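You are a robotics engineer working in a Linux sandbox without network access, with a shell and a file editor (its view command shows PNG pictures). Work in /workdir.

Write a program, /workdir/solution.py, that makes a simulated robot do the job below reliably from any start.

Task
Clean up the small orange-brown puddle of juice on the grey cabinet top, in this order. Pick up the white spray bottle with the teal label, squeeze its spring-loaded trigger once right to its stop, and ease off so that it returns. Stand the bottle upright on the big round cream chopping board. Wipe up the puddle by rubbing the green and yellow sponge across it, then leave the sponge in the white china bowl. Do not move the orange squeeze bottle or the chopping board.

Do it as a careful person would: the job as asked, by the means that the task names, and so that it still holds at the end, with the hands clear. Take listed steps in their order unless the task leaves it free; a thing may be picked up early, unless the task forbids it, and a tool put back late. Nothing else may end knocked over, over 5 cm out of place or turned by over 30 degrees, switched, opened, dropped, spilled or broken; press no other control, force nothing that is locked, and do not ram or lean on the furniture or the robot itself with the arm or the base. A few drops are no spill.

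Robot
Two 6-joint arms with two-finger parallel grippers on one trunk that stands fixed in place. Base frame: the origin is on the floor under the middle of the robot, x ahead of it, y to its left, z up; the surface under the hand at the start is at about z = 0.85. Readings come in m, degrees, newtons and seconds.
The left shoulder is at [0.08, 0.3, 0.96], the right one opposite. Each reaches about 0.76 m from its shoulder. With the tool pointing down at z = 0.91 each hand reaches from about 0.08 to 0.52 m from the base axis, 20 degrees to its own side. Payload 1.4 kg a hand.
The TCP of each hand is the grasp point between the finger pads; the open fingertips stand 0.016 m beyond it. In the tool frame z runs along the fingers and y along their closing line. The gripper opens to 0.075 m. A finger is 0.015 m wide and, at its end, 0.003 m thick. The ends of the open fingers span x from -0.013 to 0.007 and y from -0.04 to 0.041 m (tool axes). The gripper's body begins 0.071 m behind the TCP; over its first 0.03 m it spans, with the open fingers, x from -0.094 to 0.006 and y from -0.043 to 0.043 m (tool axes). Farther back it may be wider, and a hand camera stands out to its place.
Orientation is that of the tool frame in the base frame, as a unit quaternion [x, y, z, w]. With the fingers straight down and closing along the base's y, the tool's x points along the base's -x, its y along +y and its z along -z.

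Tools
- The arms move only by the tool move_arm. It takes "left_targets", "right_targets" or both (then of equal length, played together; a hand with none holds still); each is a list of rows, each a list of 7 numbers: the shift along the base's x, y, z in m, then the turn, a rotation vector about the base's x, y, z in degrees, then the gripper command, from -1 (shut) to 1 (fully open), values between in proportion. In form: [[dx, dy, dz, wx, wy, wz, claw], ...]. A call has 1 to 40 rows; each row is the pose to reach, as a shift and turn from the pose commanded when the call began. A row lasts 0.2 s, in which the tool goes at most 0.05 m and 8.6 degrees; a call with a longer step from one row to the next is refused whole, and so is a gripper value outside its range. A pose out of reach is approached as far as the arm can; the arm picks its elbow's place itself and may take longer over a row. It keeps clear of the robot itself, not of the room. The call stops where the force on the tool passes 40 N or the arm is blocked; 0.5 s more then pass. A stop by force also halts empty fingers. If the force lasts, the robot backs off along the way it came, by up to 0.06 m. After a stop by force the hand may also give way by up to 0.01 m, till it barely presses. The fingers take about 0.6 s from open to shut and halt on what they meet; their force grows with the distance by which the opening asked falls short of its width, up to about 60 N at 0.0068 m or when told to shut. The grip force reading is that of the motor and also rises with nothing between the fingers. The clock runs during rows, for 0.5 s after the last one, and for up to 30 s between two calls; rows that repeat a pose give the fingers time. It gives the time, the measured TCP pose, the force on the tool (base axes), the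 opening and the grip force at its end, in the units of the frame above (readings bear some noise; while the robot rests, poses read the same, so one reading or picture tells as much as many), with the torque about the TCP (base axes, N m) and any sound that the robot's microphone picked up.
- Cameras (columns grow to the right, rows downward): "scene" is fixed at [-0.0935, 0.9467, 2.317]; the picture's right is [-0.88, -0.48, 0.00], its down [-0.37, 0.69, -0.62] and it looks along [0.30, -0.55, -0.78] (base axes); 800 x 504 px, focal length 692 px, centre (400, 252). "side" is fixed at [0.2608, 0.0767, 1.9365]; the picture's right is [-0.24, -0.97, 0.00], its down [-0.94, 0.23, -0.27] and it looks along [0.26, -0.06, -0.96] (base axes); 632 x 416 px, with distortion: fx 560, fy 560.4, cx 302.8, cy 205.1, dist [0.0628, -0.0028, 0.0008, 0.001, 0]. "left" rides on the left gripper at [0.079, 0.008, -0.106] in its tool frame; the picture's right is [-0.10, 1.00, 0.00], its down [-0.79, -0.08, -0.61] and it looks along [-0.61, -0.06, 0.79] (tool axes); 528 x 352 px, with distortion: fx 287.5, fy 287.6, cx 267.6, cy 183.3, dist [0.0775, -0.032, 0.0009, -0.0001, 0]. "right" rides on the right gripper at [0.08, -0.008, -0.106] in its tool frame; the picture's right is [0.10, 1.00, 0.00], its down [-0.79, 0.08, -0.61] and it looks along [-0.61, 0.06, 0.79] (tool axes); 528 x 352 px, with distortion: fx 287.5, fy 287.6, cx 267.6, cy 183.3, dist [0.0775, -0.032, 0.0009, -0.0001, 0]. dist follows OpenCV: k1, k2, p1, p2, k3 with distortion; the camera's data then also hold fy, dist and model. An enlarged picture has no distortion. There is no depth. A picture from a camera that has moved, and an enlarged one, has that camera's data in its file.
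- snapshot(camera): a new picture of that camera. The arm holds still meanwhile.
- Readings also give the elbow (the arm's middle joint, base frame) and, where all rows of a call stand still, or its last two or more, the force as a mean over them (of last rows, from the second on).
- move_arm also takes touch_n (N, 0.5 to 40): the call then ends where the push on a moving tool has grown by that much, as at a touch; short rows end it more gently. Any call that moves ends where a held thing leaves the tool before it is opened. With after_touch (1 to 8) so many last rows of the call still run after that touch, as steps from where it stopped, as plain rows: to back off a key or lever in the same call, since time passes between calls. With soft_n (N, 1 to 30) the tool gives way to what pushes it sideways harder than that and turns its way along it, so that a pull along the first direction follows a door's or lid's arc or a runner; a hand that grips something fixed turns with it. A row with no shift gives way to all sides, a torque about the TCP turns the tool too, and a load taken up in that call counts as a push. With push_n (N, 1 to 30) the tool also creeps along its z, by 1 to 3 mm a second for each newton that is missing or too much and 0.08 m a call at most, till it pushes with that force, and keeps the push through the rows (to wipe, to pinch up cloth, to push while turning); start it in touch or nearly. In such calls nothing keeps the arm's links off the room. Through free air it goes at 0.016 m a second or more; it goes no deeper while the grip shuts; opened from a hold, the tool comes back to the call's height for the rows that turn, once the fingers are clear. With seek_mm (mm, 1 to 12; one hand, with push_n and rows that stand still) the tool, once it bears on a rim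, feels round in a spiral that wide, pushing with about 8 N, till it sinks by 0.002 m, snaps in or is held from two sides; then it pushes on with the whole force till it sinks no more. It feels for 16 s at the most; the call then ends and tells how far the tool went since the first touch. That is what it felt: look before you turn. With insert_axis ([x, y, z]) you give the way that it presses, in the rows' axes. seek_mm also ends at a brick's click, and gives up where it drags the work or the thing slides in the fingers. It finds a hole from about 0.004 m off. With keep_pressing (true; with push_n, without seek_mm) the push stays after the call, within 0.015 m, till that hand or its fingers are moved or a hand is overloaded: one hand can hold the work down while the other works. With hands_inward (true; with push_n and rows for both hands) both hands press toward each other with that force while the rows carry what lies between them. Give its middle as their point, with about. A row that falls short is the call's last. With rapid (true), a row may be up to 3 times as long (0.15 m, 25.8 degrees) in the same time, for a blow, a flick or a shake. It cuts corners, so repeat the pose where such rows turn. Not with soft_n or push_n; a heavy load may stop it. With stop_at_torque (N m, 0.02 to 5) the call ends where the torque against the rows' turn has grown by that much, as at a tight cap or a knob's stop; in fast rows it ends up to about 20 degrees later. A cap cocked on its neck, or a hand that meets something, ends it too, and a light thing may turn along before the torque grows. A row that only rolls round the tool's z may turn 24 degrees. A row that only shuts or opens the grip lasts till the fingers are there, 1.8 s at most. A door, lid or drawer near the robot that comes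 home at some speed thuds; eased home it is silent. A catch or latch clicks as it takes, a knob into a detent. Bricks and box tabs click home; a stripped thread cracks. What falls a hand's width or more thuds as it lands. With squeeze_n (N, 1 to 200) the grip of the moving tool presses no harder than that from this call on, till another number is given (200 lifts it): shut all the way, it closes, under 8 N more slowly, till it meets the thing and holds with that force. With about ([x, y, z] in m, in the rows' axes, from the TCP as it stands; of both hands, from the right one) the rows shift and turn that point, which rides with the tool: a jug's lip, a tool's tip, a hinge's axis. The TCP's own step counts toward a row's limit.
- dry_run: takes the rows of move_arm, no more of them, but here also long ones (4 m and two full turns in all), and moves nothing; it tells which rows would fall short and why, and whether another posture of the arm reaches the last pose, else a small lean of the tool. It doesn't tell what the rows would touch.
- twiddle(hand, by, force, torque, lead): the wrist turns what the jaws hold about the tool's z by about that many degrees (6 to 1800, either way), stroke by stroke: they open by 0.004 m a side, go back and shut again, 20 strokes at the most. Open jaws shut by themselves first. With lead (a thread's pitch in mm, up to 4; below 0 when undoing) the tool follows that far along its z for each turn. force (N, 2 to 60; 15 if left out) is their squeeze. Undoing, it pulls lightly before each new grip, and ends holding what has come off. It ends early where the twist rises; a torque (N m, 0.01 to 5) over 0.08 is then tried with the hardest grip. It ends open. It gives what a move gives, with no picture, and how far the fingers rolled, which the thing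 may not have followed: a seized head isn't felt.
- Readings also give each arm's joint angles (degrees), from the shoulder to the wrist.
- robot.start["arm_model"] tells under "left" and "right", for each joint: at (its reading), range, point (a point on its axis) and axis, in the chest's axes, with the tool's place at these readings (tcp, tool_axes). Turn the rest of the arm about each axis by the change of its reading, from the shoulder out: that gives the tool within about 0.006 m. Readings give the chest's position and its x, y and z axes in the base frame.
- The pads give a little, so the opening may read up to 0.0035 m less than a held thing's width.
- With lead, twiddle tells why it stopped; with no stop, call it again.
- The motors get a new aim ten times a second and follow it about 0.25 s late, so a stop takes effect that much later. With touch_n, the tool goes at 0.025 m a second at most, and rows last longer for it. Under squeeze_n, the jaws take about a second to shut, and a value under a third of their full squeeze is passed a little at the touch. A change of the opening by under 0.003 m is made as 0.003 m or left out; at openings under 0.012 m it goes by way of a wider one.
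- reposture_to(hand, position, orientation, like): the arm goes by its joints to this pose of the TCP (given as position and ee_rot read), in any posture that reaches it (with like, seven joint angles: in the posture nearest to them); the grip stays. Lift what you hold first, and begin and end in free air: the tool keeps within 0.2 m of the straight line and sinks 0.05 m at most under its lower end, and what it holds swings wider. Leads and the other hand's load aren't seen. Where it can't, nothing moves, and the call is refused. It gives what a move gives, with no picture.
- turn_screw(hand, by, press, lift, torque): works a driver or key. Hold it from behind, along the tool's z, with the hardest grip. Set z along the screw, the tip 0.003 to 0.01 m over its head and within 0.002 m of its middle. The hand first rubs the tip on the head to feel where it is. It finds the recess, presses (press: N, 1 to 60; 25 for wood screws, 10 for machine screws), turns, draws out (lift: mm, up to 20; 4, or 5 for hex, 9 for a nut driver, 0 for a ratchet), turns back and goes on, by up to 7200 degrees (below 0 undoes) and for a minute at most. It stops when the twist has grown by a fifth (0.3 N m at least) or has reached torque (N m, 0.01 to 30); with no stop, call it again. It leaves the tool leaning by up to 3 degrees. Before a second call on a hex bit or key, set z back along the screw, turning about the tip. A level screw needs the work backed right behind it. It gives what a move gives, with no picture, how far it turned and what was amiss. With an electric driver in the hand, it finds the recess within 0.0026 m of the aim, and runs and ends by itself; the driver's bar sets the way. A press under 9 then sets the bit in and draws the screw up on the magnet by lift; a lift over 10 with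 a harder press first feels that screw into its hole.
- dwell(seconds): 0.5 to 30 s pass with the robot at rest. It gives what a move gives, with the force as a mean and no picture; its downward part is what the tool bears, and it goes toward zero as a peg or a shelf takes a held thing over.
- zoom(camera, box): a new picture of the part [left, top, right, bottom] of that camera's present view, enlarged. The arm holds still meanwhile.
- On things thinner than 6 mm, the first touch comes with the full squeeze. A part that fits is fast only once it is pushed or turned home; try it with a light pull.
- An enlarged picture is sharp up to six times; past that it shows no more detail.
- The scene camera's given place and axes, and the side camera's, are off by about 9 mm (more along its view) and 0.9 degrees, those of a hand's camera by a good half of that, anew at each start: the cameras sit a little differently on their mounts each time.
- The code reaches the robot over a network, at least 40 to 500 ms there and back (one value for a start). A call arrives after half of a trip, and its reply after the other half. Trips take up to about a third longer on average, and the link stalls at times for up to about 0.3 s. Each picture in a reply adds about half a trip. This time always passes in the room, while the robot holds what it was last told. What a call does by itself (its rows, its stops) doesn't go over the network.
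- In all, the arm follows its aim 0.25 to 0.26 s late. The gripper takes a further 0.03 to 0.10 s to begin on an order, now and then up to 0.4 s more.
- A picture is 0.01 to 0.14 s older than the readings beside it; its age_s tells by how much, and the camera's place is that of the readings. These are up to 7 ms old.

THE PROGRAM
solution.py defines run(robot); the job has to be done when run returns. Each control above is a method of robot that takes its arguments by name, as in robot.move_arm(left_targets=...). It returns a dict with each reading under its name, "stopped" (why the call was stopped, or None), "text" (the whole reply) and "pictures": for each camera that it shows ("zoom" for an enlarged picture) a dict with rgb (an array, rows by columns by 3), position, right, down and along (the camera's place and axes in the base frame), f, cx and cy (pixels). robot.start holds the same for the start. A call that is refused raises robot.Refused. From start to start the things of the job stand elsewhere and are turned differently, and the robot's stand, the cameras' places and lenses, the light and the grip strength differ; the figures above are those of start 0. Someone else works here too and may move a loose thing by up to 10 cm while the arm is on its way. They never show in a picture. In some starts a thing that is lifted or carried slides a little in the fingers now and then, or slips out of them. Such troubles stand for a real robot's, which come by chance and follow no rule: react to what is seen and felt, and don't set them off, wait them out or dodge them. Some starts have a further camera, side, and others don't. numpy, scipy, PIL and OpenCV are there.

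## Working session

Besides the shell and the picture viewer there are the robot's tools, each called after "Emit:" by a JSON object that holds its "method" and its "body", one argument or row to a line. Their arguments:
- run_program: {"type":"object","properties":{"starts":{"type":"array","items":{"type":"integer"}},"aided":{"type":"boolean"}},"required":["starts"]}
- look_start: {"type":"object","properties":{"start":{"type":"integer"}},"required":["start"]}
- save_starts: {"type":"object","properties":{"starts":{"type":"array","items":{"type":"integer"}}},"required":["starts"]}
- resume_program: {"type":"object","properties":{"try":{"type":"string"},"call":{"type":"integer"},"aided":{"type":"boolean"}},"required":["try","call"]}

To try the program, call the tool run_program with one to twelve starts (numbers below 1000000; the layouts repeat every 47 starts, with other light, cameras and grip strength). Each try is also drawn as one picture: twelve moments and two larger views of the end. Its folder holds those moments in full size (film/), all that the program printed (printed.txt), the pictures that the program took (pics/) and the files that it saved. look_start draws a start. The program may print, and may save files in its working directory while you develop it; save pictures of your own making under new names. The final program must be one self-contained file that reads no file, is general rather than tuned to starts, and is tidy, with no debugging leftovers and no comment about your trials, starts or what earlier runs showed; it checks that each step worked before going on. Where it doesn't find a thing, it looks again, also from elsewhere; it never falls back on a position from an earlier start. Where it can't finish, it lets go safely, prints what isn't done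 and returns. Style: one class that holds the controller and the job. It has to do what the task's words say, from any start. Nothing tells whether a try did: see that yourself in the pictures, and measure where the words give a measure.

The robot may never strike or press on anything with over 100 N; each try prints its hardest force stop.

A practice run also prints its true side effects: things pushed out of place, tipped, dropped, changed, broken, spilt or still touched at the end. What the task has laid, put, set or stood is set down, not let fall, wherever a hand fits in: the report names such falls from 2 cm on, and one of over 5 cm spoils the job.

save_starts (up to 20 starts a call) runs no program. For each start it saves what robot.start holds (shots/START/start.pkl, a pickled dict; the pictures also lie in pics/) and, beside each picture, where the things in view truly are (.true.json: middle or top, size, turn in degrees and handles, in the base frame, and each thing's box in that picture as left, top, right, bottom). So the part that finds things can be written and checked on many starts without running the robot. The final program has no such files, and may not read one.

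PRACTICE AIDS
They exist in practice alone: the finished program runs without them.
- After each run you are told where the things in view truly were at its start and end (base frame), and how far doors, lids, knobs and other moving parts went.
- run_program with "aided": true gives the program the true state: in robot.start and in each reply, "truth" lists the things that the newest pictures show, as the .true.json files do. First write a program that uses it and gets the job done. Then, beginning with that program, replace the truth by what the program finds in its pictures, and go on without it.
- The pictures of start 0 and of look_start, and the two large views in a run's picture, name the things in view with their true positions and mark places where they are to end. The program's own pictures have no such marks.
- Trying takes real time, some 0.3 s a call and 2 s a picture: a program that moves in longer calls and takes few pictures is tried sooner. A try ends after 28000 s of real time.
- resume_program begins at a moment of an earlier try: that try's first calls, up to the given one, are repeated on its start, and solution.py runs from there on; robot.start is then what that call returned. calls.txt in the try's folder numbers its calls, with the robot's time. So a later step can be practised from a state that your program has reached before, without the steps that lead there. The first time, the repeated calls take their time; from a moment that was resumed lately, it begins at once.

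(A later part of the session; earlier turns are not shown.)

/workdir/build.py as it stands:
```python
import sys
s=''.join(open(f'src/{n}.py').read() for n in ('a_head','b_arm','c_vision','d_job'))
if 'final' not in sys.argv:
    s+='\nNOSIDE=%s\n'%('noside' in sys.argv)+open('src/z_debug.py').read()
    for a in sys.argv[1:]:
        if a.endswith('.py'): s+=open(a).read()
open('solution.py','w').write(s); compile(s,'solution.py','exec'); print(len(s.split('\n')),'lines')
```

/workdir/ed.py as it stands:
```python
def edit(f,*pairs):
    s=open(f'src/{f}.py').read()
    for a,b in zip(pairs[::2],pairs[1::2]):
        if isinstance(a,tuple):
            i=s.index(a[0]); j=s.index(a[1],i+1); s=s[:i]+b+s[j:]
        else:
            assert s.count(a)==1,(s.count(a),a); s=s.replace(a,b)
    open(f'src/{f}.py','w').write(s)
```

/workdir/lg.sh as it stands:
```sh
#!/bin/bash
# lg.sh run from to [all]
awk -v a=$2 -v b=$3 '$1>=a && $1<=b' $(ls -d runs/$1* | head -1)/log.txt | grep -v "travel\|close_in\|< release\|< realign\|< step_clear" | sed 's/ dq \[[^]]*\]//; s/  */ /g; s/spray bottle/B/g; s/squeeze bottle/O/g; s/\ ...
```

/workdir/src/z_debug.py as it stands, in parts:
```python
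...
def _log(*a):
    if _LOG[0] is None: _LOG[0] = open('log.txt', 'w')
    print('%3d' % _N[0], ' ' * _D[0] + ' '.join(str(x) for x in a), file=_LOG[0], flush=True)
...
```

View /workdir/v/b.png

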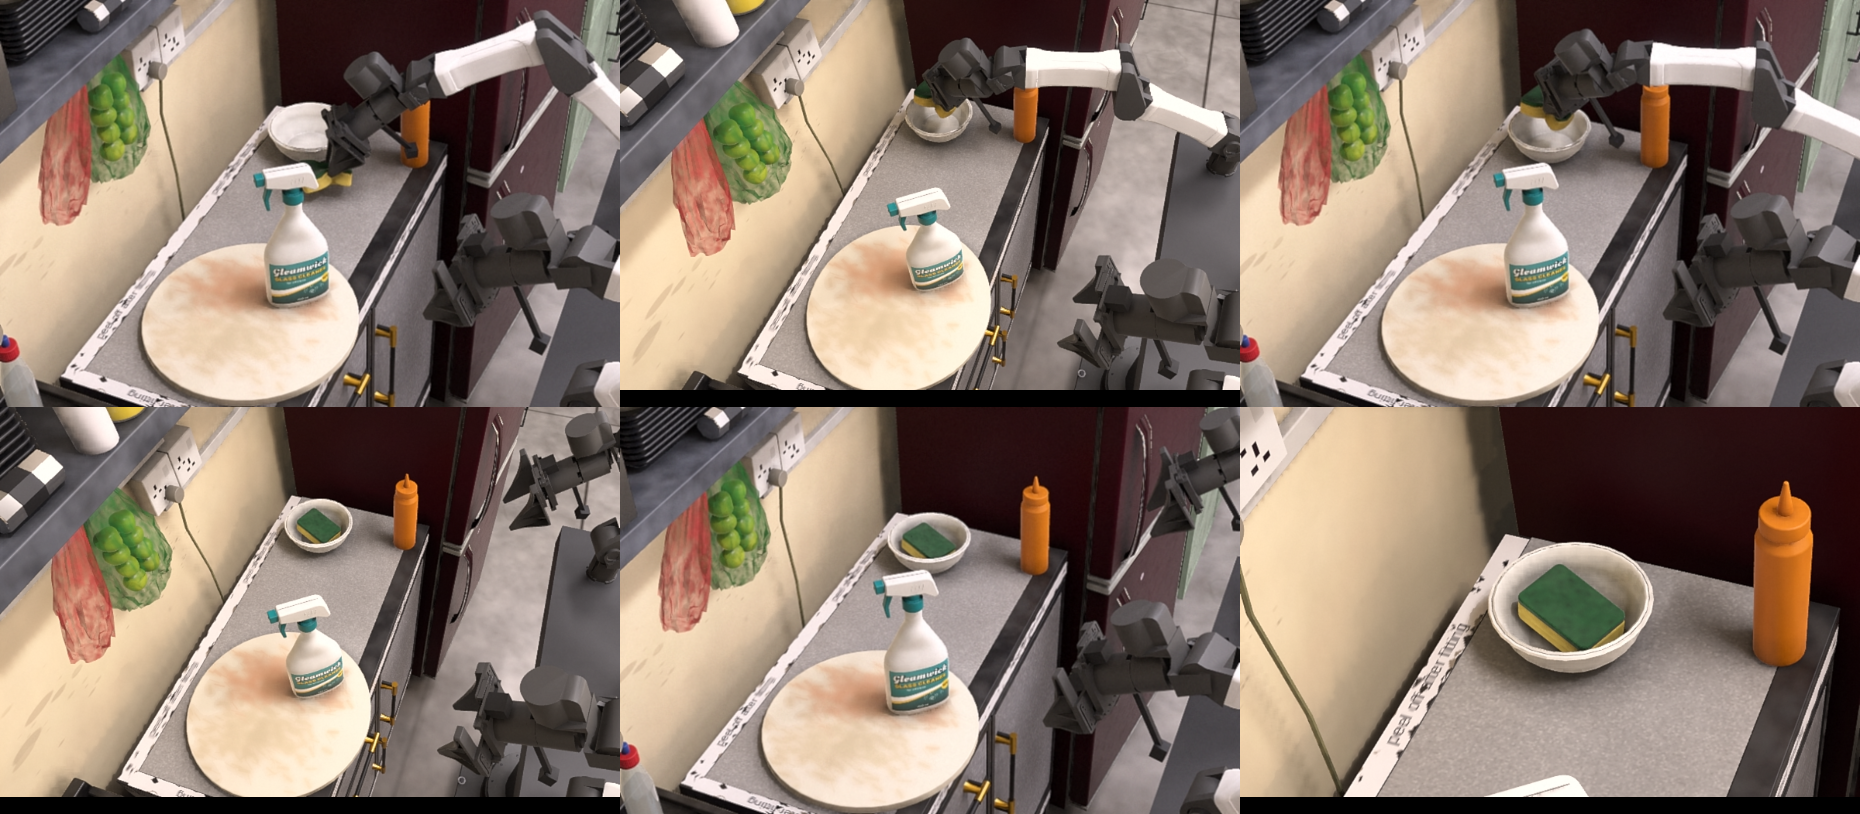

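```bash
cd /workdir && python - <<'E'
from ed import edit
edit('z_debug', """            for t in o.get('truth', []): _T[t['name']] = t
            for h""", """            for t in o.get('truth', []):
                p = _T.get(t['name'])
                if p and t['name'] in ('china bowl', 'chopping board', 'chilli squeeze bottle') and (p['centre'] != t['centre'] or p.get('yaw') != t.get('yaw')): _log('MOVED', t['name'], p['centre'], p.get('yaw'), t['centre'], t.get('yaw'), t.get('tilt'))
                _T[t['name']] = t
            for h""")
E
python build.py
```

```text
1670 lines
```

Emit:
{"method": "run_program", "body": {
  "starts": [108],
  "aided": true
}}

```text
start 108: the program ran to its end; ended at 167 s after 88 calls; force stops 0; side effects: none; picture: runs/039_start108/film.png
truly, at the start (base frame, m): spray bottle middle [0.695, -0.046, 0.985], turned -168.0 degrees; spray bottle trigger middle [0.731, -0.038, 1.075], turned to -0.0 degrees (shut 0.0, open 20.0); chopping board middle [0.636, 0.255, 0.858], turned -78.0 degrees; sponge middle [0.532, -0.175, 0.867]; china bowl middle [0.738, -0.22, 0.878], turned 108.0 degrees; chilli squeeze bottle middle [0.532, -0.257, 0.956], turned 174.0 degrees; cabinet drawer middle [0.599, 0.283, 0.688], slid to 0.0 (shut 0.0, open 0.26); sink scraper middle [0.678, 0.546, 0.859], turned -88.0 degrees; freezer door middle [0.387, -0.615, 1.005], turned to 0.0 degrees (shut 0.0, open 110.0); tall cabinet door middle [0.494, -0.121, 0.466], turned to 0.0 degrees (shut 0.0, open 88.0)
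truly, at the end (base frame, m): spray bottle middle [0.586, 0.183, 1.001], turned -139.0 degrees; spray bottle trigger middle [0.614, 0.208, 1.092], turned to -0.0 degrees (shut 0.0, open 20.0); chopping board middle [0.636, 0.255, 0.858], turned -78.0 degrees; sponge middle [0.732, -0.213, 0.876]; china bowl middle [0.732, -0.21, 0.878], turned 94.0 degrees; chilli squeeze bottle middle [0.532, -0.257, 0.956], turned 174.0 degrees; spice jar middle [0.513, -0.428, 1.28], turned -118.0 degrees; spice jar middle [0.565, -0.396, 1.278], turned -115.0 degrees; spice jar middle [0.492, -0.49, 1.278], turned -132.0 degrees; freezer door middle [0.387, -0.615, 1.005], turned to 0.0 degrees (shut 0.0, open 110.0); spice jar lid middle [0.513, -0.428, 1.327], turned -118.0 degrees; spice jar lid middle [0.565, -0.396, 1.323], turned -115.0 degrees; spice jar lid middle [0.492, -0.49, 1.323], turned -132.0 degrees; spice jar middle [0.572, -0.472, 1.28], turned -120.0 degrees
truly, parts that move: spray bottle trigger turns from 0 (shut) to 20 (open) degrees: -0 at the start, -0 to 20 on the way, -0 at the end; cabinet drawer slides from 0 (shut) to 260 (open) mm: 0 at the start, 0 to 0 on the way, 0 at the end; freezer door turns from 0 (shut) to 110 (open) degrees: 0 at the start, 0 to 0 on the way, 0 at the end; tall cabinet door turns from 0 (shut) to 88 (open) degrees: 0 at the start, 0 to 0 on the way, 0 at the end
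The job is done.
```

```bash
cd /workdir && cp old/final_038.py solution.py && ./lg.sh 039_start108 70 99; sed -n 1,80p sim.py | cut -c1-180
```

```text
 70 . 139.3 r 40 <.5438 -.0540 .8862 t 3 37 -1> e [ 1 31 5] F8 lag44 w .0324 10.4 
 71 . 140.1 r 1 <.5437 -.0673 .8859 t 3 37 -1> e [ 1 18 5] F8 lag43 w .0324 9.7 
 72 . 141.0 r 2 <.5465 -.0762 .8900 t 1 36 -2> e [4 9 9] F6 lag17 w .0324 9.2 
 73 . 142.4 r 4 <.5423 -.0844 .9182 t 1 39 -4> e [ 0 1 -3] F2 lag12 w .0324 8.1 
 73 < wipe = True 
 73 > move_aside right
 73 route gaps .036 .036 .036 .3s
 74 . 144.0 r 3 <.5406 -.1265 .9169 t 0 39 -4> e [-2 -1 -4] F7 lag7 w .0324 8.6 
 74 < move_aside = None 
 75 INTOOL sponge [-8. 6. -7.] z .892 tilt None
 75 wetview seen 1.00 max .00 [145.367 132.894 125.589]
 75 < juice_left = [] 
 75 > put_in_bowl right
 76 INTOOL sponge [-8. 6. -7.] z .892 tilt None
 76 < spot O = (.4801,<.5242 -.2590 .8500 o -4 0 0>) TRUE [.532, -.257, .956] yaw 174.0 tilt 1 
 76 < spot bowl = (.7605,<.7271 -.2160 .8500 o -1 0 0>) TRUE [.738, -.22, .878] yaw 108.0 tilt 0 
 77 INTOOL sponge [-8. 6. -7.] z .892 tilt None
 77 < spot O = (.2189,<.5265 -.2615 .8500 o 0 0 0>) TRUE [.532, -.257, .956] yaw 174.0 tilt 1 
 77 route gaps .036 .027 .027 .1s
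 78 . 151.4 r 27 <.7129 -.2106 .9696 t -20 28 -4> e [0 1 2] F4 lag7 w .0324 9.4 
 79 INTOOL sponge [-7. 3. -8.] z .948 tilt None
 79 < spot bowl = (.3186,<.7251 -.2141 .8500 o -0 0 0>) TRUE [.738, -.22, .878] yaw 108.0 tilt 0 
 80 INTOOL sponge [-7. 3. -8.] z .948 tilt None
 80 < spot bowl = (.3508,<.5210 .3346 .8500 o 2 0 0>) TRUE [.738, -.22, .878] yaw 108.0 tilt 0 
 81 . 155.3 r 10 <.7177 -.2113 .9068 t -20 26 -3> e [4 0 4] F6 lag15 w .0308 9.1 
 81 > release right [-.881 -.066 -.469] .065
 82 MOVED china bowl [.738, -.22, .878] 108.0 [.736, -.216, .878] 103.0 0
 82 . 156.8 r 2 <.7172 -.2119 .9068 t -21 27 -3> e [ 4 -1 4] F2 lag15 w .0464 4.7 
 83 MOVED china bowl [.736, -.216, .878] 103.0 [.732, -.21, .878] 94.0 0
 83 . 158.2 r 2 <.7185 -.2131 .9079 t -21 26 -3> e [ 5 -2 5] F4 lag16 w .0749 .1 
 84 . 160.1 r 6 <.7143 -.2113 .9761 t -20 27 -3> e [1 0 9] F16 lag11 w .0749 .0 
 84 < put_in_bowl = None 
 84 route gaps .027 .025 .025 .1s
 85 . 165.6 r 24 <.2950 -.2232 1.0599 t 18 28 0> e [-1 0 1] F4 lag4 w .0749 .1 
 86 < spot bowl = (.2859,<.5247 .2962 .8500 o 2 0 0>) TRUE [.732, -.21, .878] yaw 94.0 tilt 0 
 87 < spot bowl = (.5262,<.7217 -.2046 .8500 o 1 0 0>) TRUE [.732, -.21, .878] yaw 94.0 tilt 0 
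 88 < sponge_is_in_bowl = True 
 88 > let_go
 88 < let_go = None 
 88 END [] mount {left:<-.0068 -.0019 .0045 o 0 0 0>,right:<.0075 -.0056 -.0044 o 0 0 0>} offset {scene:[-.003 .001 0 ],side:[.006 .009 0 ]} cpu 42
"""Kinematic harness: perfect perception and tracking. usage: sim.py [move] [v] starts"""
exec(open('tv.py').read().split("if __name__")[0])
exec(open('src/d_job.py').read())
import traceback
VERB='v' in sys.argv; MOVE='move' in sys.argv
RAD={BOARD:.178,BOWL:.079,SAUCE:.027,SPONGE:.047,BOTTLE:.05}
def world(s):
    d=pickle.load(open(f'shots/{s%30}/start.pkl','rb')); th=truth(s%30); things={n:tpose(n,th[NM[n]]) for n in SHAPES}
    dr=np.array(th['cabinet drawer']['centre']); g=surface_grid((-.04,.04),(-.04,.04),.003).reshape(-1,3)
    pud=g[np.hypot(g[:,0]/.03,g[:,1]/.036)<1]+(dr[0]-.038,dr[1]-.314,0); what=''
    if s>=30:
        r=np.random.default_rng(s)
        for _ in range(999):
            n=[BOTTLE,SPONGE,BOWL,BOTTLE,SPONGE][r.integers(5)]; a=r.uniform(0,6.28); p=shift(*r.uniform(.04,.1)*np.array([np.cos(a),np.sin(a)]))@things[n]@turn(Z,r.uniform(-25,25)
            x,y=place_of(p)[:2]-dr[:2]
            if -.12+RAD[n]<x<.28-RAD[n] and y>-.63+RAD[n] and all(norm((place_of(p)-place_of(q))[:2])>RAD[n]+RAD[k]+.01 for k,q in things.items() if k!=n) and norm(place_of(p)[:2]-
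                what=f'{n} {np.round(place_of(p)[:2],2)}'; things[n]=p; break
    return d,things,pud,dr,what
class Fake:
    class Refused(Exception): pass
class Sim(Cleaner):
    def __init__(s,st):
        d,s.W,s.P,s.dr,s.what=world(st); r=Fake(); r.start=d; super().__init__(r); s.now=dict(d,text='',stopped=None); s.ev=[]; s.gap=(1,''); s.phase=''; s.wiped=np.zeros(len(s.P),
    def send(s,hand,poses,**o):
        s.command[hand]=poses[-1]; T=s.aimed(hand); s.now[hand+'_position']=place_of(T); s.now[hand+'_ee_rot']=rotation_of(T).as_quat(); s.now['text']=''
        if s.opening[hand]>0: s.now[hand+"_grip_width"]=max(s.opening[hand],.051*(OTHER[hand] in s.held))
        elif hand not in s.held:
            s.now[hand+'_grip_width']=.05 if OTHER[hand] in s.held else .024 if o.get('squeeze_n',0)>100 else .037
        return True
    def follow(s,hand,path,*a,**o):
        path=np.array(path); c,r=s.body(hand,path)
        for n in (SAUCE,BOWL):
            sp=spheres_of(n,s.W[n]); g=sphere_gap(arm_spheres(hand,path,s.width(hand)) if n==BOWL else (c,r),(sp[:,:3],sp[:,3])).min()+(.01 if n==BOWL else 0)
            if s.phase: s.gap=min(s.gap,(g,n[:3]+'@'+s.phase))
        if hand in s.held and s.held[hand][0]==SPONGE:
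            for p in tool_pose(hand,path)@s.held[hand][1]:
                q=np.abs(carry(inv(p),s.P)); s.wiped|=(q[:,0]<.04)&(q[:,1]<.02)&(q[:,2]<.0165)
        return super().follow(hand,path,*a,**o)
    def survey(s,views):
        s.things=dict(s.W)
    def fixed_view(s,*a): return None
    def overview(s,*a): return None
    def calibrate(s,h): pass
    def look(s,*names):
        for n in names: s.note(n,s.W[n])
        return []
    def locate_bottle(s): s.look(*SHAPES)
    def locate_puddle(s): s.puddle=s.P
    def sight_of(s,hand,name,expected,reach): return expected
    def trigger_is_back(s,*a): return True
    def release(s,hand,*a):
        n=s.held.get(hand,[None])[0]; super().release(hand,*a)
        if n: s.W[n]=s.things[n]
    def juice_left(s): return s.P[~s.wiped] if (~s.wiped).sum()>3 else s.P[:0]
    def sponge_is_in_bowl(s): return norm((place_of(s.W[SPONGE])-place_of(s.W[BOWL]))[:2])<.04
def wrap(n,tag):
    f=getattr(Cleaner,n)
    def w(s,*a,**k):
        if tag: s.phase=tag; s.ev.append(tag+(a[0][0] if isinstance(a[0],str) else ''))
        r=f(s,*a,**k)
        if n=='sponge_grasps' and r[1] is not None: s.ev.append('(%.1f p%.0f)'%(r[0],np.degrees(np.arcsin(-r[1][2,2]))))
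        if n=='head_grasps': s.ev.append('(%.1f)'%r[0])
        return r
    setattr(Sim,n,w)
for n,t in dict(pick_bottle='PB',squeeze_trigger='SQ',stand_on_board='ST',pick_sponge='PS',wipe='W',put_in_bowl='IB',sponge_grasps='',head_grasps='',move_sponge='MS').items():
    if hasattr(Cleaner,n): wrap(n,t)
if __name__=='__main__':
  _p=print
  for st in [k for a in sys.argv[1:] if a[0].isdigit() for k in (range(*map(int,a.split(':'))) if ':' in a else [int(a)])]:
    s=Sim(st); out=[]; print=lambda *a: out.append(' '.join(map(str,a))); t0=time.time()
    try: s.work()
    except Exception: out.append(traceback.format_exc()[-500:])
    off=norm((place_of(s.W[BOTTLE])-place_of(s.W[BOARD]))[:2])
    if 'q' not in sys.argv or s.to_do or s.gap[0]<.008: _p(st,s.what,' '.join(s.ev),'gap %.3f %s'%s.gap,'off %.2f'%off,'%.0fs'%(time.time()-t0),'' if not s.to_do else 'FAIL '+out[0
```

Emit:
{"method": "run_program", "body": {
  "starts": [117,118,119,120,121,122,123,124,125,126,127,128],
  "aided": false
}}

```text
start 117: the program ran to its end; ended at 161 s after 79 calls; force stops 0; side effects: none; picture: runs/040_start117/film.png
truly, at the start (base frame, m): spray bottle middle [0.575, -0.127, 0.985], turned -90.0 degrees; spray bottle trigger middle [0.575, -0.091, 1.075], turned to -0.0 degrees (shut 0.0, open 20.0); chopping board middle [0.546, 0.174, 0.858], turned 6.0 degrees; sponge middle [0.423, -0.333, 0.867]; china bowl middle [0.605, -0.28, 0.878], turned -90.0 degrees; chilli squeeze bottle middle [0.552, -0.404, 0.955], turned 170.0 degrees; cabinet drawer middle [0.499, 0.183, 0.688], slid to 0.0 (shut 0.0, open 0.26); sink scraper middle [0.578, 0.446, 0.859], turned -88.0 degrees; freezer door middle [0.287, -0.715, 1.005], turned to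 0.0 degrees (shut 0.0, open 110.0); tall cabinet door middle [0.394, -0.221, 0.466], turned to 0.0 degrees (shut 0.0, open 88.0)
truly, at the end (base frame, m): spray bottle middle [0.538, 0.158, 1.001], turned -132.0 degrees; spray bottle trigger middle [0.563, 0.185, 1.092], turned to -0.0 degrees (shut 0.0, open 20.0); chopping board middle [0.546, 0.174, 0.858], turned 6.0 degrees; sponge middle [0.606, -0.279, 0.878]; china bowl middle [0.605, -0.28, 0.878], turned -90.0 degrees; chilli squeeze bottle middle [0.552, -0.404, 0.955], turned 170.0 degrees; spice jar middle [0.465, -0.496, 1.278], turned -115.0 degrees; spice jar middle [0.413, -0.528, 1.28], turned -118.0 degrees; sink scraper middle [0.578, 0.446, 0.859], turned -88.0 degrees; spice jar lid middle [0.465, -0.496, 1.323], turned -115.0 degrees; spice jar lid middle [0.413, -0.528, 1.327], turned -118.0 degrees; cabinet drawer middle [0.499, 0.183, 0.688], slid to 0.0 (shut 0.0, open 0.26); spice jar middle [0.392, -0.59, 1.278], turned -132.0 degrees; spice jar middle [0.52, -0.533, 1.284], turned -110.0 degrees
truly, parts that move: spray bottle trigger turns from 0 (shut) to 20 (open) degrees: -0 at the start, -0 to 20 on the way, -0 at the end; cabinet drawer slides from 0 (shut) to 260 (open) mm: 0 at the start, 0 to 0 on the way, 0 at the end; freezer door turns from 0 (shut) to 110 (open) degrees: 0 at the start, 0 to 0 on the way, 0 at the end; tall cabinet door turns from 0 (shut) to 88 (open) degrees: 0 at the start, 0 to 0 on the way, 0 at the end
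The job is done.

start 118: the program ran to its end; ended at 199 s after 82 calls; force stops 0; side effects: none; picture: runs/040_start118/film.png
truly, at the start (base frame, m): spray bottle middle [0.64, -0.141, 0.985], turned 149.0 degrees; spray bottle trigger middle [0.671, -0.16, 1.075], turned to -0.0 degrees (shut 0.0, open 20.0); chopping board middle [0.596, 0.16, 0.858], turned 102.0 degrees; sponge middle [0.56, -0.265, 0.866]; china bowl middle [0.746, -0.311, 0.878], turned -74.0 degrees; chilli squeeze bottle middle [0.54, -0.391, 0.955], turned 121.0 degrees; cabinet drawer middle [0.549, 0.183, 0.688], slid to 0.0 (shut 0.0, open 0.26); sink scraper middle [0.628, 0.446, 0.859], turned -88.0 degrees; tall cabinet door middle [0.444, -0.221, 0.466], turned to 0.0 degrees (shut 0.0, open 88.0); dish soap bottle middle [0.782, 0.482, 0.957], turned -40.0 degrees; freezer door middle [0.337, -0.715, 1.005], turned to 0.0 degrees (shut 0.0, open 110.0)
truly, at the end (base frame, m): spray bottle middle [0.588, 0.141, 1.001], turned -146.0 degrees; spray bottle trigger middle [0.618, 0.161, 1.091], turned to -0.0 degrees (shut 0.0, open 20.0); chopping board middle [0.596, 0.16, 0.858], turned 102.0 degrees; sponge middle [0.749, -0.311, 0.876]; china bowl middle [0.746, -0.311, 0.878], turned -74.0 degrees; chilli squeeze bottle middle [0.54, -0.391, 0.955], turned 121.0 degrees; spice jar middle [0.463, -0.528, 1.28], turned -118.0 degrees; spice jar middle [0.515, -0.496, 1.278], turned -115.0 degrees; spice jar lid middle [0.463, -0.528, 1.327], turned -118.0 degrees; spice jar lid middle [0.515, -0.496, 1.323], turned -115.0 degrees
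truly, parts that move: spray bottle trigger turns from 0 (shut) to 20 (open) degrees: -0 at the start, -0 to 20 on the way, -0 at the end; cabinet drawer slides from 0 (shut) to 260 (open) mm: 0 at the start, 0 to 0 on the way, 0 at the end; tall cabinet door turns from 0 (shut) to 88 (open) degrees: 0 at the start, 0 to 0 on the way, 0 at the end; freezer door turns from 0 (shut) to 110 (open) degrees: 0 at the start, 0 to 0 on the way, 0 at the end
The job is done.

start 119: the program ran to its end; ended at 172 s after 82 calls; force stops 0; side effects: none; picture: runs/040_start119/film.png
truly, at the start (base frame, m): spray bottle middle [0.647, -0.064, 0.985], turned 89.0 degrees; spray bottle trigger middle [0.646, -0.101, 1.075], turned to -0.0 degrees (shut 0.0, open 20.0); chopping board middle [0.602, 0.278, 0.858], turned -102.0 degrees; sponge middle [0.478, -0.21, 0.867]; china bowl middle [0.65, -0.223, 0.878], turned 84.0 degrees; chilli squeeze bottle middle [0.463, -0.303, 0.956], turned -16.0 degrees; cabinet drawer middle [0.549, 0.283, 0.688], slid to 0.0 (shut 0.0, open 0.26); sink scraper middle [0.628, 0.546, 0.859], turned -88.0 degrees; freezer door middle [0.337, -0.615, 1.005], turned to 0.0 degrees (shut 0.0, open 110.0)
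truly, at the end (base frame, m): spray bottle middle [0.605, 0.257, 1.001], turned 142.0 degrees; spray bottle trigger middle [0.634, 0.234, 1.092], turned to -0.0 degrees (shut 0.0, open 20.0); chopping board middle [0.602, 0.278, 0.858], turned -102.0 degrees; sponge middle [0.649, -0.221, 0.878]; china bowl middle [0.65, -0.223, 0.878], turned 84.0 degrees; chilli squeeze bottle middle [0.463, -0.303, 0.956], turned -16.0 degrees; spice jar middle [0.463, -0.428, 1.28], turned -118.0 degrees; spice jar middle [0.515, -0.396, 1.278], turned -115.0 degrees; spice jar lid middle [0.463, -0.428, 1.327], turned -118.0 degrees; spice jar middle [0.442, -0.49, 1.278], turned -132.0 degrees; spice jar lid middle [0.515, -0.396, 1.323], turned -115.0 degrees; spice jar lid middle [0.442, -0.49, 1.323], turned -132.0 degrees; freezer door middle [0.337, -0.615, 1.005], turned to 0.0 degrees (shut 0.0, open 110.0); spice jar middle [0.522, -0.472, 1.28], turned -120.0 degrees; spice jar middle [0.57, -0.433, 1.284], turned -110.0 degrees; spice jar lid middle [0.522, -0.472, 1.327], turned -120.0 degrees
truly, parts that move: spray bottle trigger turns from 0 (shut) to 20 (open) degrees: -0 at the start, -0 to 20 on the way, -0 at the end; cabinet drawer slides from 0 (shut) to 260 (open) mm: 0 at the start, 0 to 0 on the way, 0 at the end; freezer door turns from 0 (shut) to 110 (open) degrees: 0 at the start, 0 to 0 on the way, 0 at the end; sink tap knob turns from 0 (shut) to 120 (open) degrees: 0 at the start, 0 to 0 on the way, 0 at the end; tall cabinet door turns from 0 (shut) to 88 (open) degrees: 0 at the start, 0 to 0 on the way, 0 at the end
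The job is done.

start 120: the program ran to its end; ended at 211 s after 117 calls; force stops 0; side effects: none; picture: runs/040_start120/film.png
truly, at the start (base frame, m): spray bottle middle [0.632, -0.057, 0.985], turned -134.0 degrees; spray bottle trigger middle [0.657, -0.031, 1.075], turned to -0.0 degrees (shut 0.0, open 20.0); chopping board middle [0.643, 0.228, 0.858], turned 176.0 degrees; sponge middle [0.479, -0.198, 0.867]; china bowl middle [0.722, -0.281, 0.878], turned 59.0 degrees; chilli squeeze bottle middle [0.492, -0.315, 0.956], turned 46.0 degrees; cabinet drawer middle [0.549, 0.233, 0.688], slid to 0.0 (shut 0.0, open 0.26); sink scraper middle [0.628, 0.496, 0.859], turned -88.0 degrees; freezer door middle [0.337, -0.665, 1.005], turned to 0.0 degrees (shut 0.0, open 110.0)
truly, at the end (base frame, m): spray bottle middle [0.593, 0.18, 1.001], turned -138.0 degrees; spray bottle trigger middle [0.62, 0.204, 1.092], turned to -0.0 degrees (shut 0.0, open 20.0); chopping board middle [0.643, 0.228, 0.858], turned 176.0 degrees; sponge middle [0.729, -0.282, 0.878]; china bowl middle [0.722, -0.281, 0.878], turned 59.0 degrees; chilli squeeze bottle middle [0.492, -0.315, 0.956], turned 46.0 degrees; spice jar middle [0.463, -0.478, 1.28], turned -118.0 degrees; spice jar middle [0.515, -0.446, 1.278], turned -115.0 degrees; spice jar lid middle [0.463, -0.478, 1.327], turned -118.0 degrees; spice jar lid middle [0.515, -0.446, 1.323], turned -115.0 degrees; spice jar middle [0.442, -0.54, 1.278], turned -132.0 degrees; spice jar lid middle [0.442, -0.54, 1.323], turned -132.0 degrees; spice jar middle [0.522, -0.522, 1.28], turned -120.0 degrees; freezer door middle [0.337, -0.665, 1.005], turned to 0.0 degrees (shut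 0.0, open 110.0); spice jar middle [0.57, -0.483, 1.284], turned -110.0 degrees
truly, parts that move: spray bottle trigger turns from 0 (shut) to 20 (open) degrees: -0 at the start, -0 to 20 on the way, -0 at the end; cabinet drawer slides from 0 (shut) to 260 (open) mm: 0 at the start, 0 to 0 on the way, 0 at the end; freezer door turns from 0 (shut) to 110 (open) degrees: 0 at the start, 0 to 0 on the way, 0 at the end; tall cabinet door turns from 0 (shut) to 88 (open) degrees: 0 at the start, 0 to 0 on the way, 0 at the end
The job is done.

start 121: the program ran to its end; ended at 160 s after 84 calls; force stops 0; side effects: none; picture: runs/040_start121/film.png
truly, at the start (base frame, m): spray bottle middle [0.654, 0.031, 0.985], turned -3.0 degrees; spray bottle trigger middle [0.617, 0.033, 1.075], turned to -0.0 degrees (shut 0.0, open 20.0); chopping board middle [0.62, 0.255, 0.858], turned -180.0 degrees; sponge middle [0.509, -0.195, 0.866]; china bowl middle [0.684, -0.248, 0.878], turned 13.0 degrees; chilli squeeze bottle middle [0.517, -0.309, 0.955], turned 86.0 degrees; cabinet drawer middle [0.549, 0.233, 0.688], slid to 0.0 (shut 0.0, open 0.26); sink scraper middle [0.628, 0.496, 0.859], turned -88.0 degrees; freezer door middle [0.337, -0.665, 1.005], turned to 0.0 degrees (shut 0.0, open 110.0)
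truly, at the end (base frame, m): spray bottle middle [0.62, 0.247, 1.001], turned -23.0 degrees; spray bottle trigger middle [0.586, 0.261, 1.092], turned to -0.0 degrees (shut 0.0, open 20.0); chopping board middle [0.62, 0.255, 0.858], turned -180.0 degrees; sponge middle [0.685, -0.253, 0.877]; china bowl middle [0.684, -0.248, 0.878], turned 13.0 degrees; chilli squeeze bottle middle [0.517, -0.309, 0.955], turned 86.0 degrees; spice jar middle [0.463, -0.478, 1.28], turned -118.0 degrees; spice jar middle [0.515, -0.446, 1.278], turned -115.0 degrees; spice jar lid middle [0.463, -0.478, 1.327], turned -118.0 degrees; spice jar lid middle [0.515, -0.446, 1.323], turned -115.0 degrees; cabinet drawer middle [0.549, 0.233, 0.688], slid to 0.0 (shut 0.0, open 0.26); spice jar middle [0.522, -0.522, 1.28], turned -120.0 degrees; spice jar middle [0.57, -0.483, 1.284], turned -110.0 degrees; freezer door middle [0.337, -0.665, 1.005], turned to 0.0 degrees (shut 0.0, open 110.0)
truly, parts that move: spray bottle trigger turns from 0 (shut) to 20 (open) degrees: -0 at the start, -0 to 20 on the way, -0 at the end; cabinet drawer slides from 0 (shut) to 260 (open) mm: 0 at the start, 0 to 0 on the way, 0 at the end; freezer door turns from 0 (shut) to 110 (open) degrees: 0 at the start, 0 to 0 on the way, 0 at the end; sink tap knob turns from 0 (shut) to 120 (open) degrees: 0 at the start, 0 to 0 on the way, 0 at the end; tall cabinet door turns from 0 (shut) to 88 (open) degrees: 0 at the start, 0 to 0 on the way, 0 at the end
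The job is done.

start 122: the program ran to its end; ended at 179 s after 85 calls; force stops 0; side effects: none; picture: runs/040_start122/film.png
truly, at the start (base frame, m): spray bottle middle [0.647, -0.082, 0.985], turned -26.0 degrees; spray bottle trigger middle [0.614, -0.066, 1.075], turned to -0.0 degrees (shut 0.0, open 20.0); chopping board middle [0.606, 0.193, 0.858], turned 0.0 degrees; sponge middle [0.521, -0.247, 0.866]; china bowl middle [0.7, -0.25, 0.878], turned 71.0 degrees; chilli squeeze bottle middle [0.48, -0.36, 0.956], turned 71.0 degrees; cabinet drawer middle [0.549, 0.233, 0.688], slid to 0.0 (shut 0.0, open 0.26); sink scraper middle [0.628, 0.496, 0.859], turned -88.0 degrees; freezer door middle [0.337, -0.665, 1.005], turned to 0.0 degrees (shut 0.0, open 110.0)
truly, at the end (base frame, m): spray bottle middle [0.572, 0.156, 1.001], turned 42.0 degrees; spray bottle trigger middle [0.545, 0.131, 1.092], turned to -0.0 degrees (shut 0.0, open 20.0); chopping board middle [0.606, 0.193, 0.858], turned 0.0 degrees; sponge middle [0.706, -0.252, 0.877]; china bowl middle [0.7, -0.25, 0.878], turned 71.0 degrees; chilli squeeze bottle middle [0.48, -0.36, 0.956], turned 71.0 degrees; spice jar middle [0.463, -0.478, 1.28], turned -118.0 degrees; spice jar middle [0.515, -0.446, 1.278], turned -115.0 degrees; spice jar lid middle [0.463, -0.478, 1.327], turned -118.0 degrees; spice jar lid middle [0.515, -0.446, 1.323], turned -115.0 degrees; spice jar middle [0.442, -0.54, 1.278], turned -132.0 degrees; spice jar lid middle [0.442, -0.54, 1.323], turned -132.0 degrees; spice jar middle [0.522, -0.522, 1.28], turned -120.0 degrees; cabinet drawer middle [0.549, 0.233, 0.688], slid to 0.0 (shut 0.0, open 0.26); spice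 jar middle [0.57, -0.483, 1.284], turned -110.0 degrees; freezer door middle [0.337, -0.665, 1.005], turned to 0.0 degrees (shut 0.0, open 110.0)
truly, parts that move: spray bottle trigger turns from 0 (shut) to 20 (open) degrees: -0 at the start, -0 to 20 on the way, -0 at the end; cabinet drawer slides from 0 (shut) to 260 (open) mm: 0 at the start, 0 to 0 on the way, 0 at the end; freezer door turns from 0 (shut) to 110 (open) degrees: 0 at the start, 0 to 0 on the way, 0 at the end; tall cabinet door turns from 0 (shut) to 88 (open) degrees: 0 at the start, 0 to 0 on the way, 0 at the end
The job is done.

start 123: the program ran to its end; ended at 163 s after 87 calls; force stops 0; side effects: none; picture: runs/040_start123/film.png
truly, at the start (base frame, m): spray bottle middle [0.639, -0.121, 0.985], turned 70.0 degrees; spray bottle trigger middle [0.627, -0.156, 1.075], turned to -0.0 degrees (shut 0.0, open 20.0); chopping board middle [0.566, 0.187, 0.858], turned 91.0 degrees; sponge middle [0.492, -0.274, 0.867]; china bowl middle [0.735, -0.329, 0.878], turned -175.0 degrees; chilli squeeze bottle middle [0.53, -0.405, 0.955], turned 95.0 degrees; cabinet drawer middle [0.549, 0.183, 0.688], slid to 0.0 (shut 0.0, open 0.26); sink scraper middle [0.628, 0.446, 0.859], turned -88.0 degrees; dish soap bottle middle [0.782, 0.482, 0.957], turned -40.0 degrees; tall cabinet door middle [0.444, -0.221, 0.466], turned to 0.0 degrees (shut 0.0, open 88.0); freezer door middle [0.337, -0.715, 1.005], turned to 0.0 degrees (shut 0.0, open 110.0)
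truly, at the end (base frame, m): spray bottle middle [0.559, 0.155, 1.001], turned 47.0 degrees; spray bottle trigger middle [0.534, 0.128, 1.092], turned to -0.0 degrees (shut 0.0, open 20.0); chopping board middle [0.566, 0.187, 0.858], turned 91.0 degrees; sponge middle [0.736, -0.325, 0.877]; china bowl middle [0.735, -0.329, 0.878], turned -175.0 degrees; chilli squeeze bottle middle [0.53, -0.405, 0.955], turned 95.0 degrees; spice jar middle [0.463, -0.528, 1.28], turned -118.0 degrees; spice jar middle [0.515, -0.496, 1.278], turned -115.0 degrees; spice jar lid middle [0.463, -0.528, 1.327], turned -118.0 degrees; sink scraper middle [0.628, 0.446, 0.859], turned -88.0 degrees; spice jar lid middle [0.515, -0.496, 1.323], turned -115.0 degrees; cabinet drawer middle [0.549, 0.183, 0.688], slid to 0.0 (shut 0.0, open 0.26); spice jar middle [0.442, -0.59, 1.278], turned -132.0 degrees
truly, parts that move: spray bottle trigger turns from 0 (shut) to 20 (open) degrees: -0 at the start, -0 to 20 on the way, -0 at the end; cabinet drawer slides from 0 (shut) to 260 (open) mm: 0 at the start, 0 to 0 on the way, 0 at the end; tall cabinet door turns from 0 (shut) to 88 (open) degrees: 0 at the start, 0 to 0 on the way, 0 at the end; freezer door turns from 0 (shut) to 110 (open) degrees: 0 at the start, 0 to 0 on the way, 0 at the end; sink tap knob turns from 0 (shut) to 120 (open) degrees: 0 at the start, 0 to 0 on the way, 0 at the end
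The job is done.

start 124: the program ran to its end; ended at 190 s after 98 calls; force stops 0; side effects: none; picture: runs/040_start124/film.png
truly, at the start (base frame, m): spray bottle middle [0.58, -0.114, 0.985], turned -178.0 degrees; spray bottle trigger middle [0.617, -0.112, 1.075], turned to -0.0 degrees (shut 0.0, open 20.0); chopping board middle [0.637, 0.135, 0.858], turned 179.0 degrees; sponge middle [0.504, -0.244, 0.866]; china bowl middle [0.655, -0.281, 0.878], turned -87.0 degrees; chilli squeeze bottle middle [0.497, -0.362, 0.955], turned 106.0 degrees; cabinet drawer middle [0.499, 0.183, 0.688], slid to 0.0 (shut 0.0, open 0.26); sink scraper middle [0.578, 0.446, 0.859], turned -88.0 degrees; dish soap bottle middle [0.732, 0.482, 0.957], turned -40.0 degrees; freezer door middle [0.287, -0.715, 1.005], turned to 0.0 degrees (shut 0.0, open 110.0); tall cabinet door middle [0.394, -0.221, 0.466], turned to 0.0 degrees (shut 0.0, open 88.0); sink colander middle [0.525, 0.722, 0.818], turned -90.0 degrees
truly, at the end (base frame, m): spray bottle middle [0.619, 0.119, 1.001], turned -148.0 degrees; spray bottle trigger middle [0.649, 0.139, 1.092], turned to -0.0 degrees (shut 0.0, open 20.0); chopping board middle [0.637, 0.135, 0.858], turned 179.0 degrees; sponge middle [0.66, -0.281, 0.877]; china bowl middle [0.655, -0.281, 0.878], turned -87.0 degrees; chilli squeeze bottle middle [0.497, -0.362, 0.955], turned 106.0 degrees; spice jar middle [0.465, -0.496, 1.278], turned -115.0 degrees; spice jar middle [0.413, -0.528, 1.28], turned -118.0 degrees; spice jar lid middle [0.465, -0.496, 1.323], turned -115.0 degrees; sink scraper middle [0.578, 0.446, 0.859], turned -88.0 degrees; spice jar lid middle [0.413, -0.528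, 1.327], turned -118.0 degrees; spice jar middle [0.392, -0.59, 1.278], turned -132.0 degrees; cabinet drawer middle [0.499, 0.183, 0.688], slid to 0.0 (shut 0.0, open 0.26); spice jar middle [0.52, -0.533, 1.284], turned -110.0 degrees
truly, parts that move: spray bottle trigger turns from 0 (shut) to 20 (open) degrees: -0 at the start, -0 to 20 on the way, -0 at the end; cabinet drawer slides from 0 (shut) to 260 (open) mm: 0 at the start, 0 to 0 on the way, 0 at the end; freezer door turns from 0 (shut) to 110 (open) degrees: 0 at the start, 0 to 0 on the way, 0 at the end; tall cabinet door turns from 0 (shut) to 88 (open) degrees: 0 at the start, 0 to 0 on the way, 0 at the end
The spray bottle slipped out of the right hand.
The job is done.

start 125: the program ran to its end; ended at 187 s after 86 calls; force stops 0; side effects: none; picture: runs/040_start125/film.png
truly, at the start (base frame, m): spray bottle middle [0.593, -0.062, 0.985], turned -177.0 degrees; spray bottle trigger middle [0.63, -0.06, 1.075], turned to -0.0 degrees (shut 0.0, open 20.0); chopping board middle [0.562, 0.177, 0.858], turned 5.0 degrees; sponge middle [0.422, -0.219, 0.867]; china bowl middle [0.678, -0.233, 0.878], turned -96.0 degrees; chilli squeeze bottle middle [0.513, -0.332, 0.955], turned -54.0 degrees; cabinet drawer middle [0.499, 0.233, 0.688], slid to 0.0 (shut 0.0, open 0.26); sink scraper middle [0.578, 0.496, 0.859], turned -88.0 degrees; freezer door middle [0.287, -0.665, 1.005], turned to 0.0 degrees (shut 0.0, open 110.0); dish soap bottle middle [0.732, 0.532, 0.957], turned -40.0 degrees; tall cabinet door middle [0.394, -0.171, 0.466], turned to 0.0 degrees (shut 0.0, open 88.0); spice jar middle [0.413, -0.478, 1.28], turned -118.0 degrees
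truly, at the end (base frame, m): spray bottle middle [0.549, 0.148, 1.001], turned -139.0 degrees; spray bottle trigger middle [0.577, 0.172, 1.092], turned to -0.0 degrees (shut 0.0, open 20.0); chopping board middle [0.562, 0.177, 0.858], turned 5.0 degrees; sponge middle [0.684, -0.234, 0.878]; china bowl middle [0.678, -0.233, 0.878], turned -96.0 degrees; chilli squeeze bottle middle [0.513, -0.332, 0.955], turned -54.0 degrees; spice jar middle [0.465, -0.446, 1.278], turned -115.0 degrees; spice jar middle [0.413, -0.478, 1.28], turned -118.0 degrees; spice jar lid middle [0.465, -0.446, 1.323], turned -115.0 degrees; spice jar lid middle [0.413, -0.478, 1.327], turned -118.0 degrees; spice jar middle [0.392, -0.54, 1.278], turned -132.0 degrees; spice jar middle [0.52, -0.483, 1.284], turned -110.0 degrees; spice jar middle [0.472, -0.522, 1.28], turned -120.0 degrees; cabinet drawer middle [0.499, 0.233, 0.688], slid to 0.0 (shut 0.0, open 0.26); spice jar lid middle [0.392, -0.54, 1.323], turned -132.0 degrees; sink scraper middle [0.578, 0.496, 0.859], turned -88.0 degrees
truly, parts that move: spray bottle trigger turns from 0 (shut) to 20 (open) degrees: -0 at the start, -0 to 20 on the way, -0 at the end; cabinet drawer slides from 0 (shut) to 260 (open) mm: 0 at the start, 0 to 0 on the way, 0 at the end; freezer door turns from 0 (shut) to 110 (open) degrees: 0 at the start, 0 to 0 on the way, 0 at the end; tall cabinet door turns from 0 (shut) to 88 (open) degrees: 0 at the start, 0 to 0 on the way, 0 at the end
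The job is done.

start 126: the program ran to its end; ended at 194 s after 82 calls; force stops 0; side effects: none; picture: runs/040_start126/film.png
truly, at the start (base frame, m): spray bottle middle [0.691, -0.032, 0.985], turned 93.0 degrees; spray bottle trigger middle [0.693, -0.069, 1.075], turned to -0.0 degrees (shut 0.0, open 20.0); chopping board middle [0.646, 0.264, 0.858], turned 164.0 degrees; sponge middle [0.549, -0.171, 0.866]; china bowl middle [0.759, -0.264, 0.878], turned -101.0 degrees; chilli squeeze bottle middle [0.537, -0.302, 0.956], turned 138.0 degrees; cabinet drawer middle [0.599, 0.283, 0.688], slid to 0.0 (shut 0.0, open 0.26); sink scraper middle [0.678, 0.546, 0.859], turned -88.0 degrees; freezer door middle [0.387, -0.615, 1.005], turned to 0.0 degrees (shut 0.0, open 110.0); tall cabinet door middle [0.494, -0.121, 0.466], turned to 0.0 degrees (shut 0.0, open 88.0)
truly, at the end (base frame, m): spray bottle middle [0.652, 0.239, 1.001], turned 141.0 degrees; spray bottle trigger middle [0.68, 0.216, 1.091], turned to -0.0 degrees (shut 0.0, open 20.0); chopping board middle [0.646, 0.264, 0.858], turned 164.0 degrees; sponge middle [0.755, -0.263, 0.876]; china bowl middle [0.759, -0.264, 0.878], turned -101.0 degrees; chilli squeeze bottle middle [0.537, -0.302, 0.956], turned 138.0 degrees; spice jar middle [0.513, -0.428, 1.28], turned -118.0 degrees; spice jar middle [0.565, -0.396, 1.278], turned -115.0 degrees; spice jar lid middle [0.513, -0.428, 1.327], turned -118.0 degrees; spice jar middle [0.492, -0.49, 1.278], turned -132.0 degrees; freezer door middle [0.387, -0.615, 1.005], turned to 0.0 degrees (shut 0.0, open 110.0); spice jar lid middle [0.565, -0.396, 1.323], turned -115.0 degrees; spice jar lid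 middle [0.492, -0.49, 1.323], turned -132.0 degrees; spice jar middle [0.572, -0.472, 1.28], turned -120.0 degrees
truly, parts that move: spray bottle trigger turns from 0 (shut) to 20 (open) degrees: -0 at the start, -0 to 20 on the way, -0 at the end; cabinet drawer slides from 0 (shut) to 260 (open) mm: 0 at the start, 0 to 0 on the way, 0 at the end; freezer door turns from 0 (shut) to 110 (open) degrees: 0 at the start, 0 to 0 on the way, 0 at the end; tall cabinet door turns from 0 (shut) to 88 (open) degrees: 0 at the start, 0 to 0 on the way, 0 at the end
The job is done.

start 127: the program ran to its end; ended at 152 s after 81 calls; force stops 0; side effects: none; picture: runs/040_start127/film.png
truly, at the start (base frame, m): spray bottle middle [0.654, -0.068, 0.985], turned 35.0 degrees; spray bottle trigger middle [0.624, -0.089, 1.075], turned to -0.0 degrees (shut 0.0, open 20.0); chopping board middle [0.645, 0.198, 0.858], turned -174.0 degrees; sponge middle [0.484, -0.251, 0.867]; china bowl middle [0.719, -0.287, 0.878], turned -67.0 degrees; chilli squeeze bottle middle [0.577, -0.353, 0.955], turned -174.0 degrees; cabinet drawer middle [0.549, 0.233, 0.688], slid to 0.0 (shut 0.0, open 0.26); sink scraper middle [0.628, 0.496, 0.859], turned -88.0 degrees; freezer door middle [0.337, -0.665, 1.005], turned to 0.0 degrees (shut 0.0, open 110.0); spice jar middle [0.515, -0.446, 1.278], turned -115.0 degrees; spice jar middle [0.463, -0.478, 1.28], turned -118.0 degrees; tall cabinet door middle [0.444, -0.171, 0.466], turned to 0.0 degrees (shut 0.0, open 88.0)
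truly, at the end (base frame, m): spray bottle middle [0.596, 0.147, 1.001], turned 41.0 degrees; spray bottle trigger middle [0.569, 0.123, 1.092], turned to -0.0 degrees (shut 0.0, open 20.0); chopping board middle [0.645, 0.198, 0.858], turned -174.0 degrees; sponge middle [0.724, -0.288, 0.877]; china bowl middle [0.719, -0.287, 0.878], turned -67.0 degrees; chilli squeeze bottle middle [0.577, -0.353, 0.955], turned -174.0 degrees; spice jar middle [0.463, -0.478, 1.28], turned -118.0 degrees; spice jar middle [0.515, -0.446, 1.278], turned -115.0 degrees; spice jar lid middle [0.463, -0.478, 1.327], turned -118.0 degrees; spice jar lid middle [0.515, -0.446, 1.323], turned -115.0 degrees; spice jar middle [0.522, -0.522, 1.28], turned -120.0 degrees; spice jar middle [0.57, -0.483, 1.284], turned -110.0 degrees; cabinet drawer middle [0.549, 0.233, 0.688], slid to 0.0 (shut 0.0, open 0.26); freezer door middle [0.337, -0.665, 1.005], turned to 0.0 degrees (shut 0.0, open 110.0)
truly, parts that move: spray bottle trigger turns from 0 (shut) to 20 (open) degrees: -0 at the start, -0 to 20 on the way, -0 at the end; cabinet drawer slides from 0 (shut) to 260 (open) mm: 0 at the start, 0 to 0 on the way, 0 at the end; freezer door turns from 0 (shut) to 110 (open) degrees: 0 at the start, 0 to 0 on the way, 0 at the end; tall cabinet door turns from 0 (shut) to 88 (open) degrees: 0 at the start, 0 to 0 on the way, 0 at the end
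The job is done.

start 128: the program ran to its end; ended at 168 s after 91 calls; force stops 0; side effects: none; picture: runs/040_start128/film.png
truly, at the start (base frame, m): spray bottle middle [0.66, -0.071, 0.985], turned -176.0 degrees; spray bottle trigger middle [0.697, -0.068, 1.075], turned to -0.0 degrees (shut 0.0, open 20.0); chopping board middle [0.644, 0.214, 0.858], turned 100.0 degrees; sponge middle [0.48, -0.206, 0.867]; china bowl middle [0.693, -0.226, 0.878], turned -142.0 degrees; chilli squeeze bottle middle [0.528, -0.316, 0.955], turned 110.0 degrees; cabinet drawer middle [0.549, 0.233, 0.688], slid to 0.0 (shut 0.0, open 0.26); sink scraper middle [0.628, 0.496, 0.859], turned -88.0 degrees; freezer door middle [0.337, -0.665, 1.005], turned to 0.0 degrees (shut 0.0, open 110.0)
truly, at the end (base frame, m): spray bottle middle [0.607, 0.157, 1.001], turned -139.0 degrees; spray bottle trigger middle [0.634, 0.181, 1.092], turned to -0.0 degrees (shut 0.0, open 20.0); chopping board middle [0.644, 0.214, 0.858], turned 100.0 degrees; sponge middle [0.695, -0.229, 0.876]; china bowl middle [0.693, -0.226, 0.878], turned -142.0 degrees; chilli squeeze bottle middle [0.528, -0.316, 0.955], turned 110.0 degrees; spice jar middle [0.463, -0.478, 1.28], turned -118.0 degrees; spice jar middle [0.515, -0.446, 1.278], turned -115.0 degrees; spice jar lid middle [0.463, -0.478, 1.327], turned -118.0 degrees; spice jar lid middle [0.515, -0.446, 1.323], turned -115.0 degrees; spice jar middle [0.442, -0.54, 1.278], turned -132.0 degrees; spice jar lid middle [0.442, -0.54, 1.323], turned -132.0 degrees; cabinet drawer middle [0.549, 0.233, 0.688], slid to 0.0 (shut 0.0, open 0.26); spice jar middle [0.522, -0.522, 1.28], turned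 -120.0 degrees; spice jar middle [0.57, -0.483, 1.284], turned -110.0 degrees
truly, parts that move: spray bottle trigger turns from 0 (shut) to 20 (open) degrees: -0 at the start, -0 to 20 on the way, -0 at the end; cabinet drawer slides from 0 (shut) to 260 (open) mm: 0 at the start, 0 to 0 on the way, 0 at the end; freezer door turns from 0 (shut) to 110 (open) degrees: 0 at the start, 0 to 0 on the way, 0 at the end; tall cabinet door turns from 0 (shut) to 88 (open) degrees: 0 at the start, 0 to 0 on the way, 0 at the end
The job is done.
```

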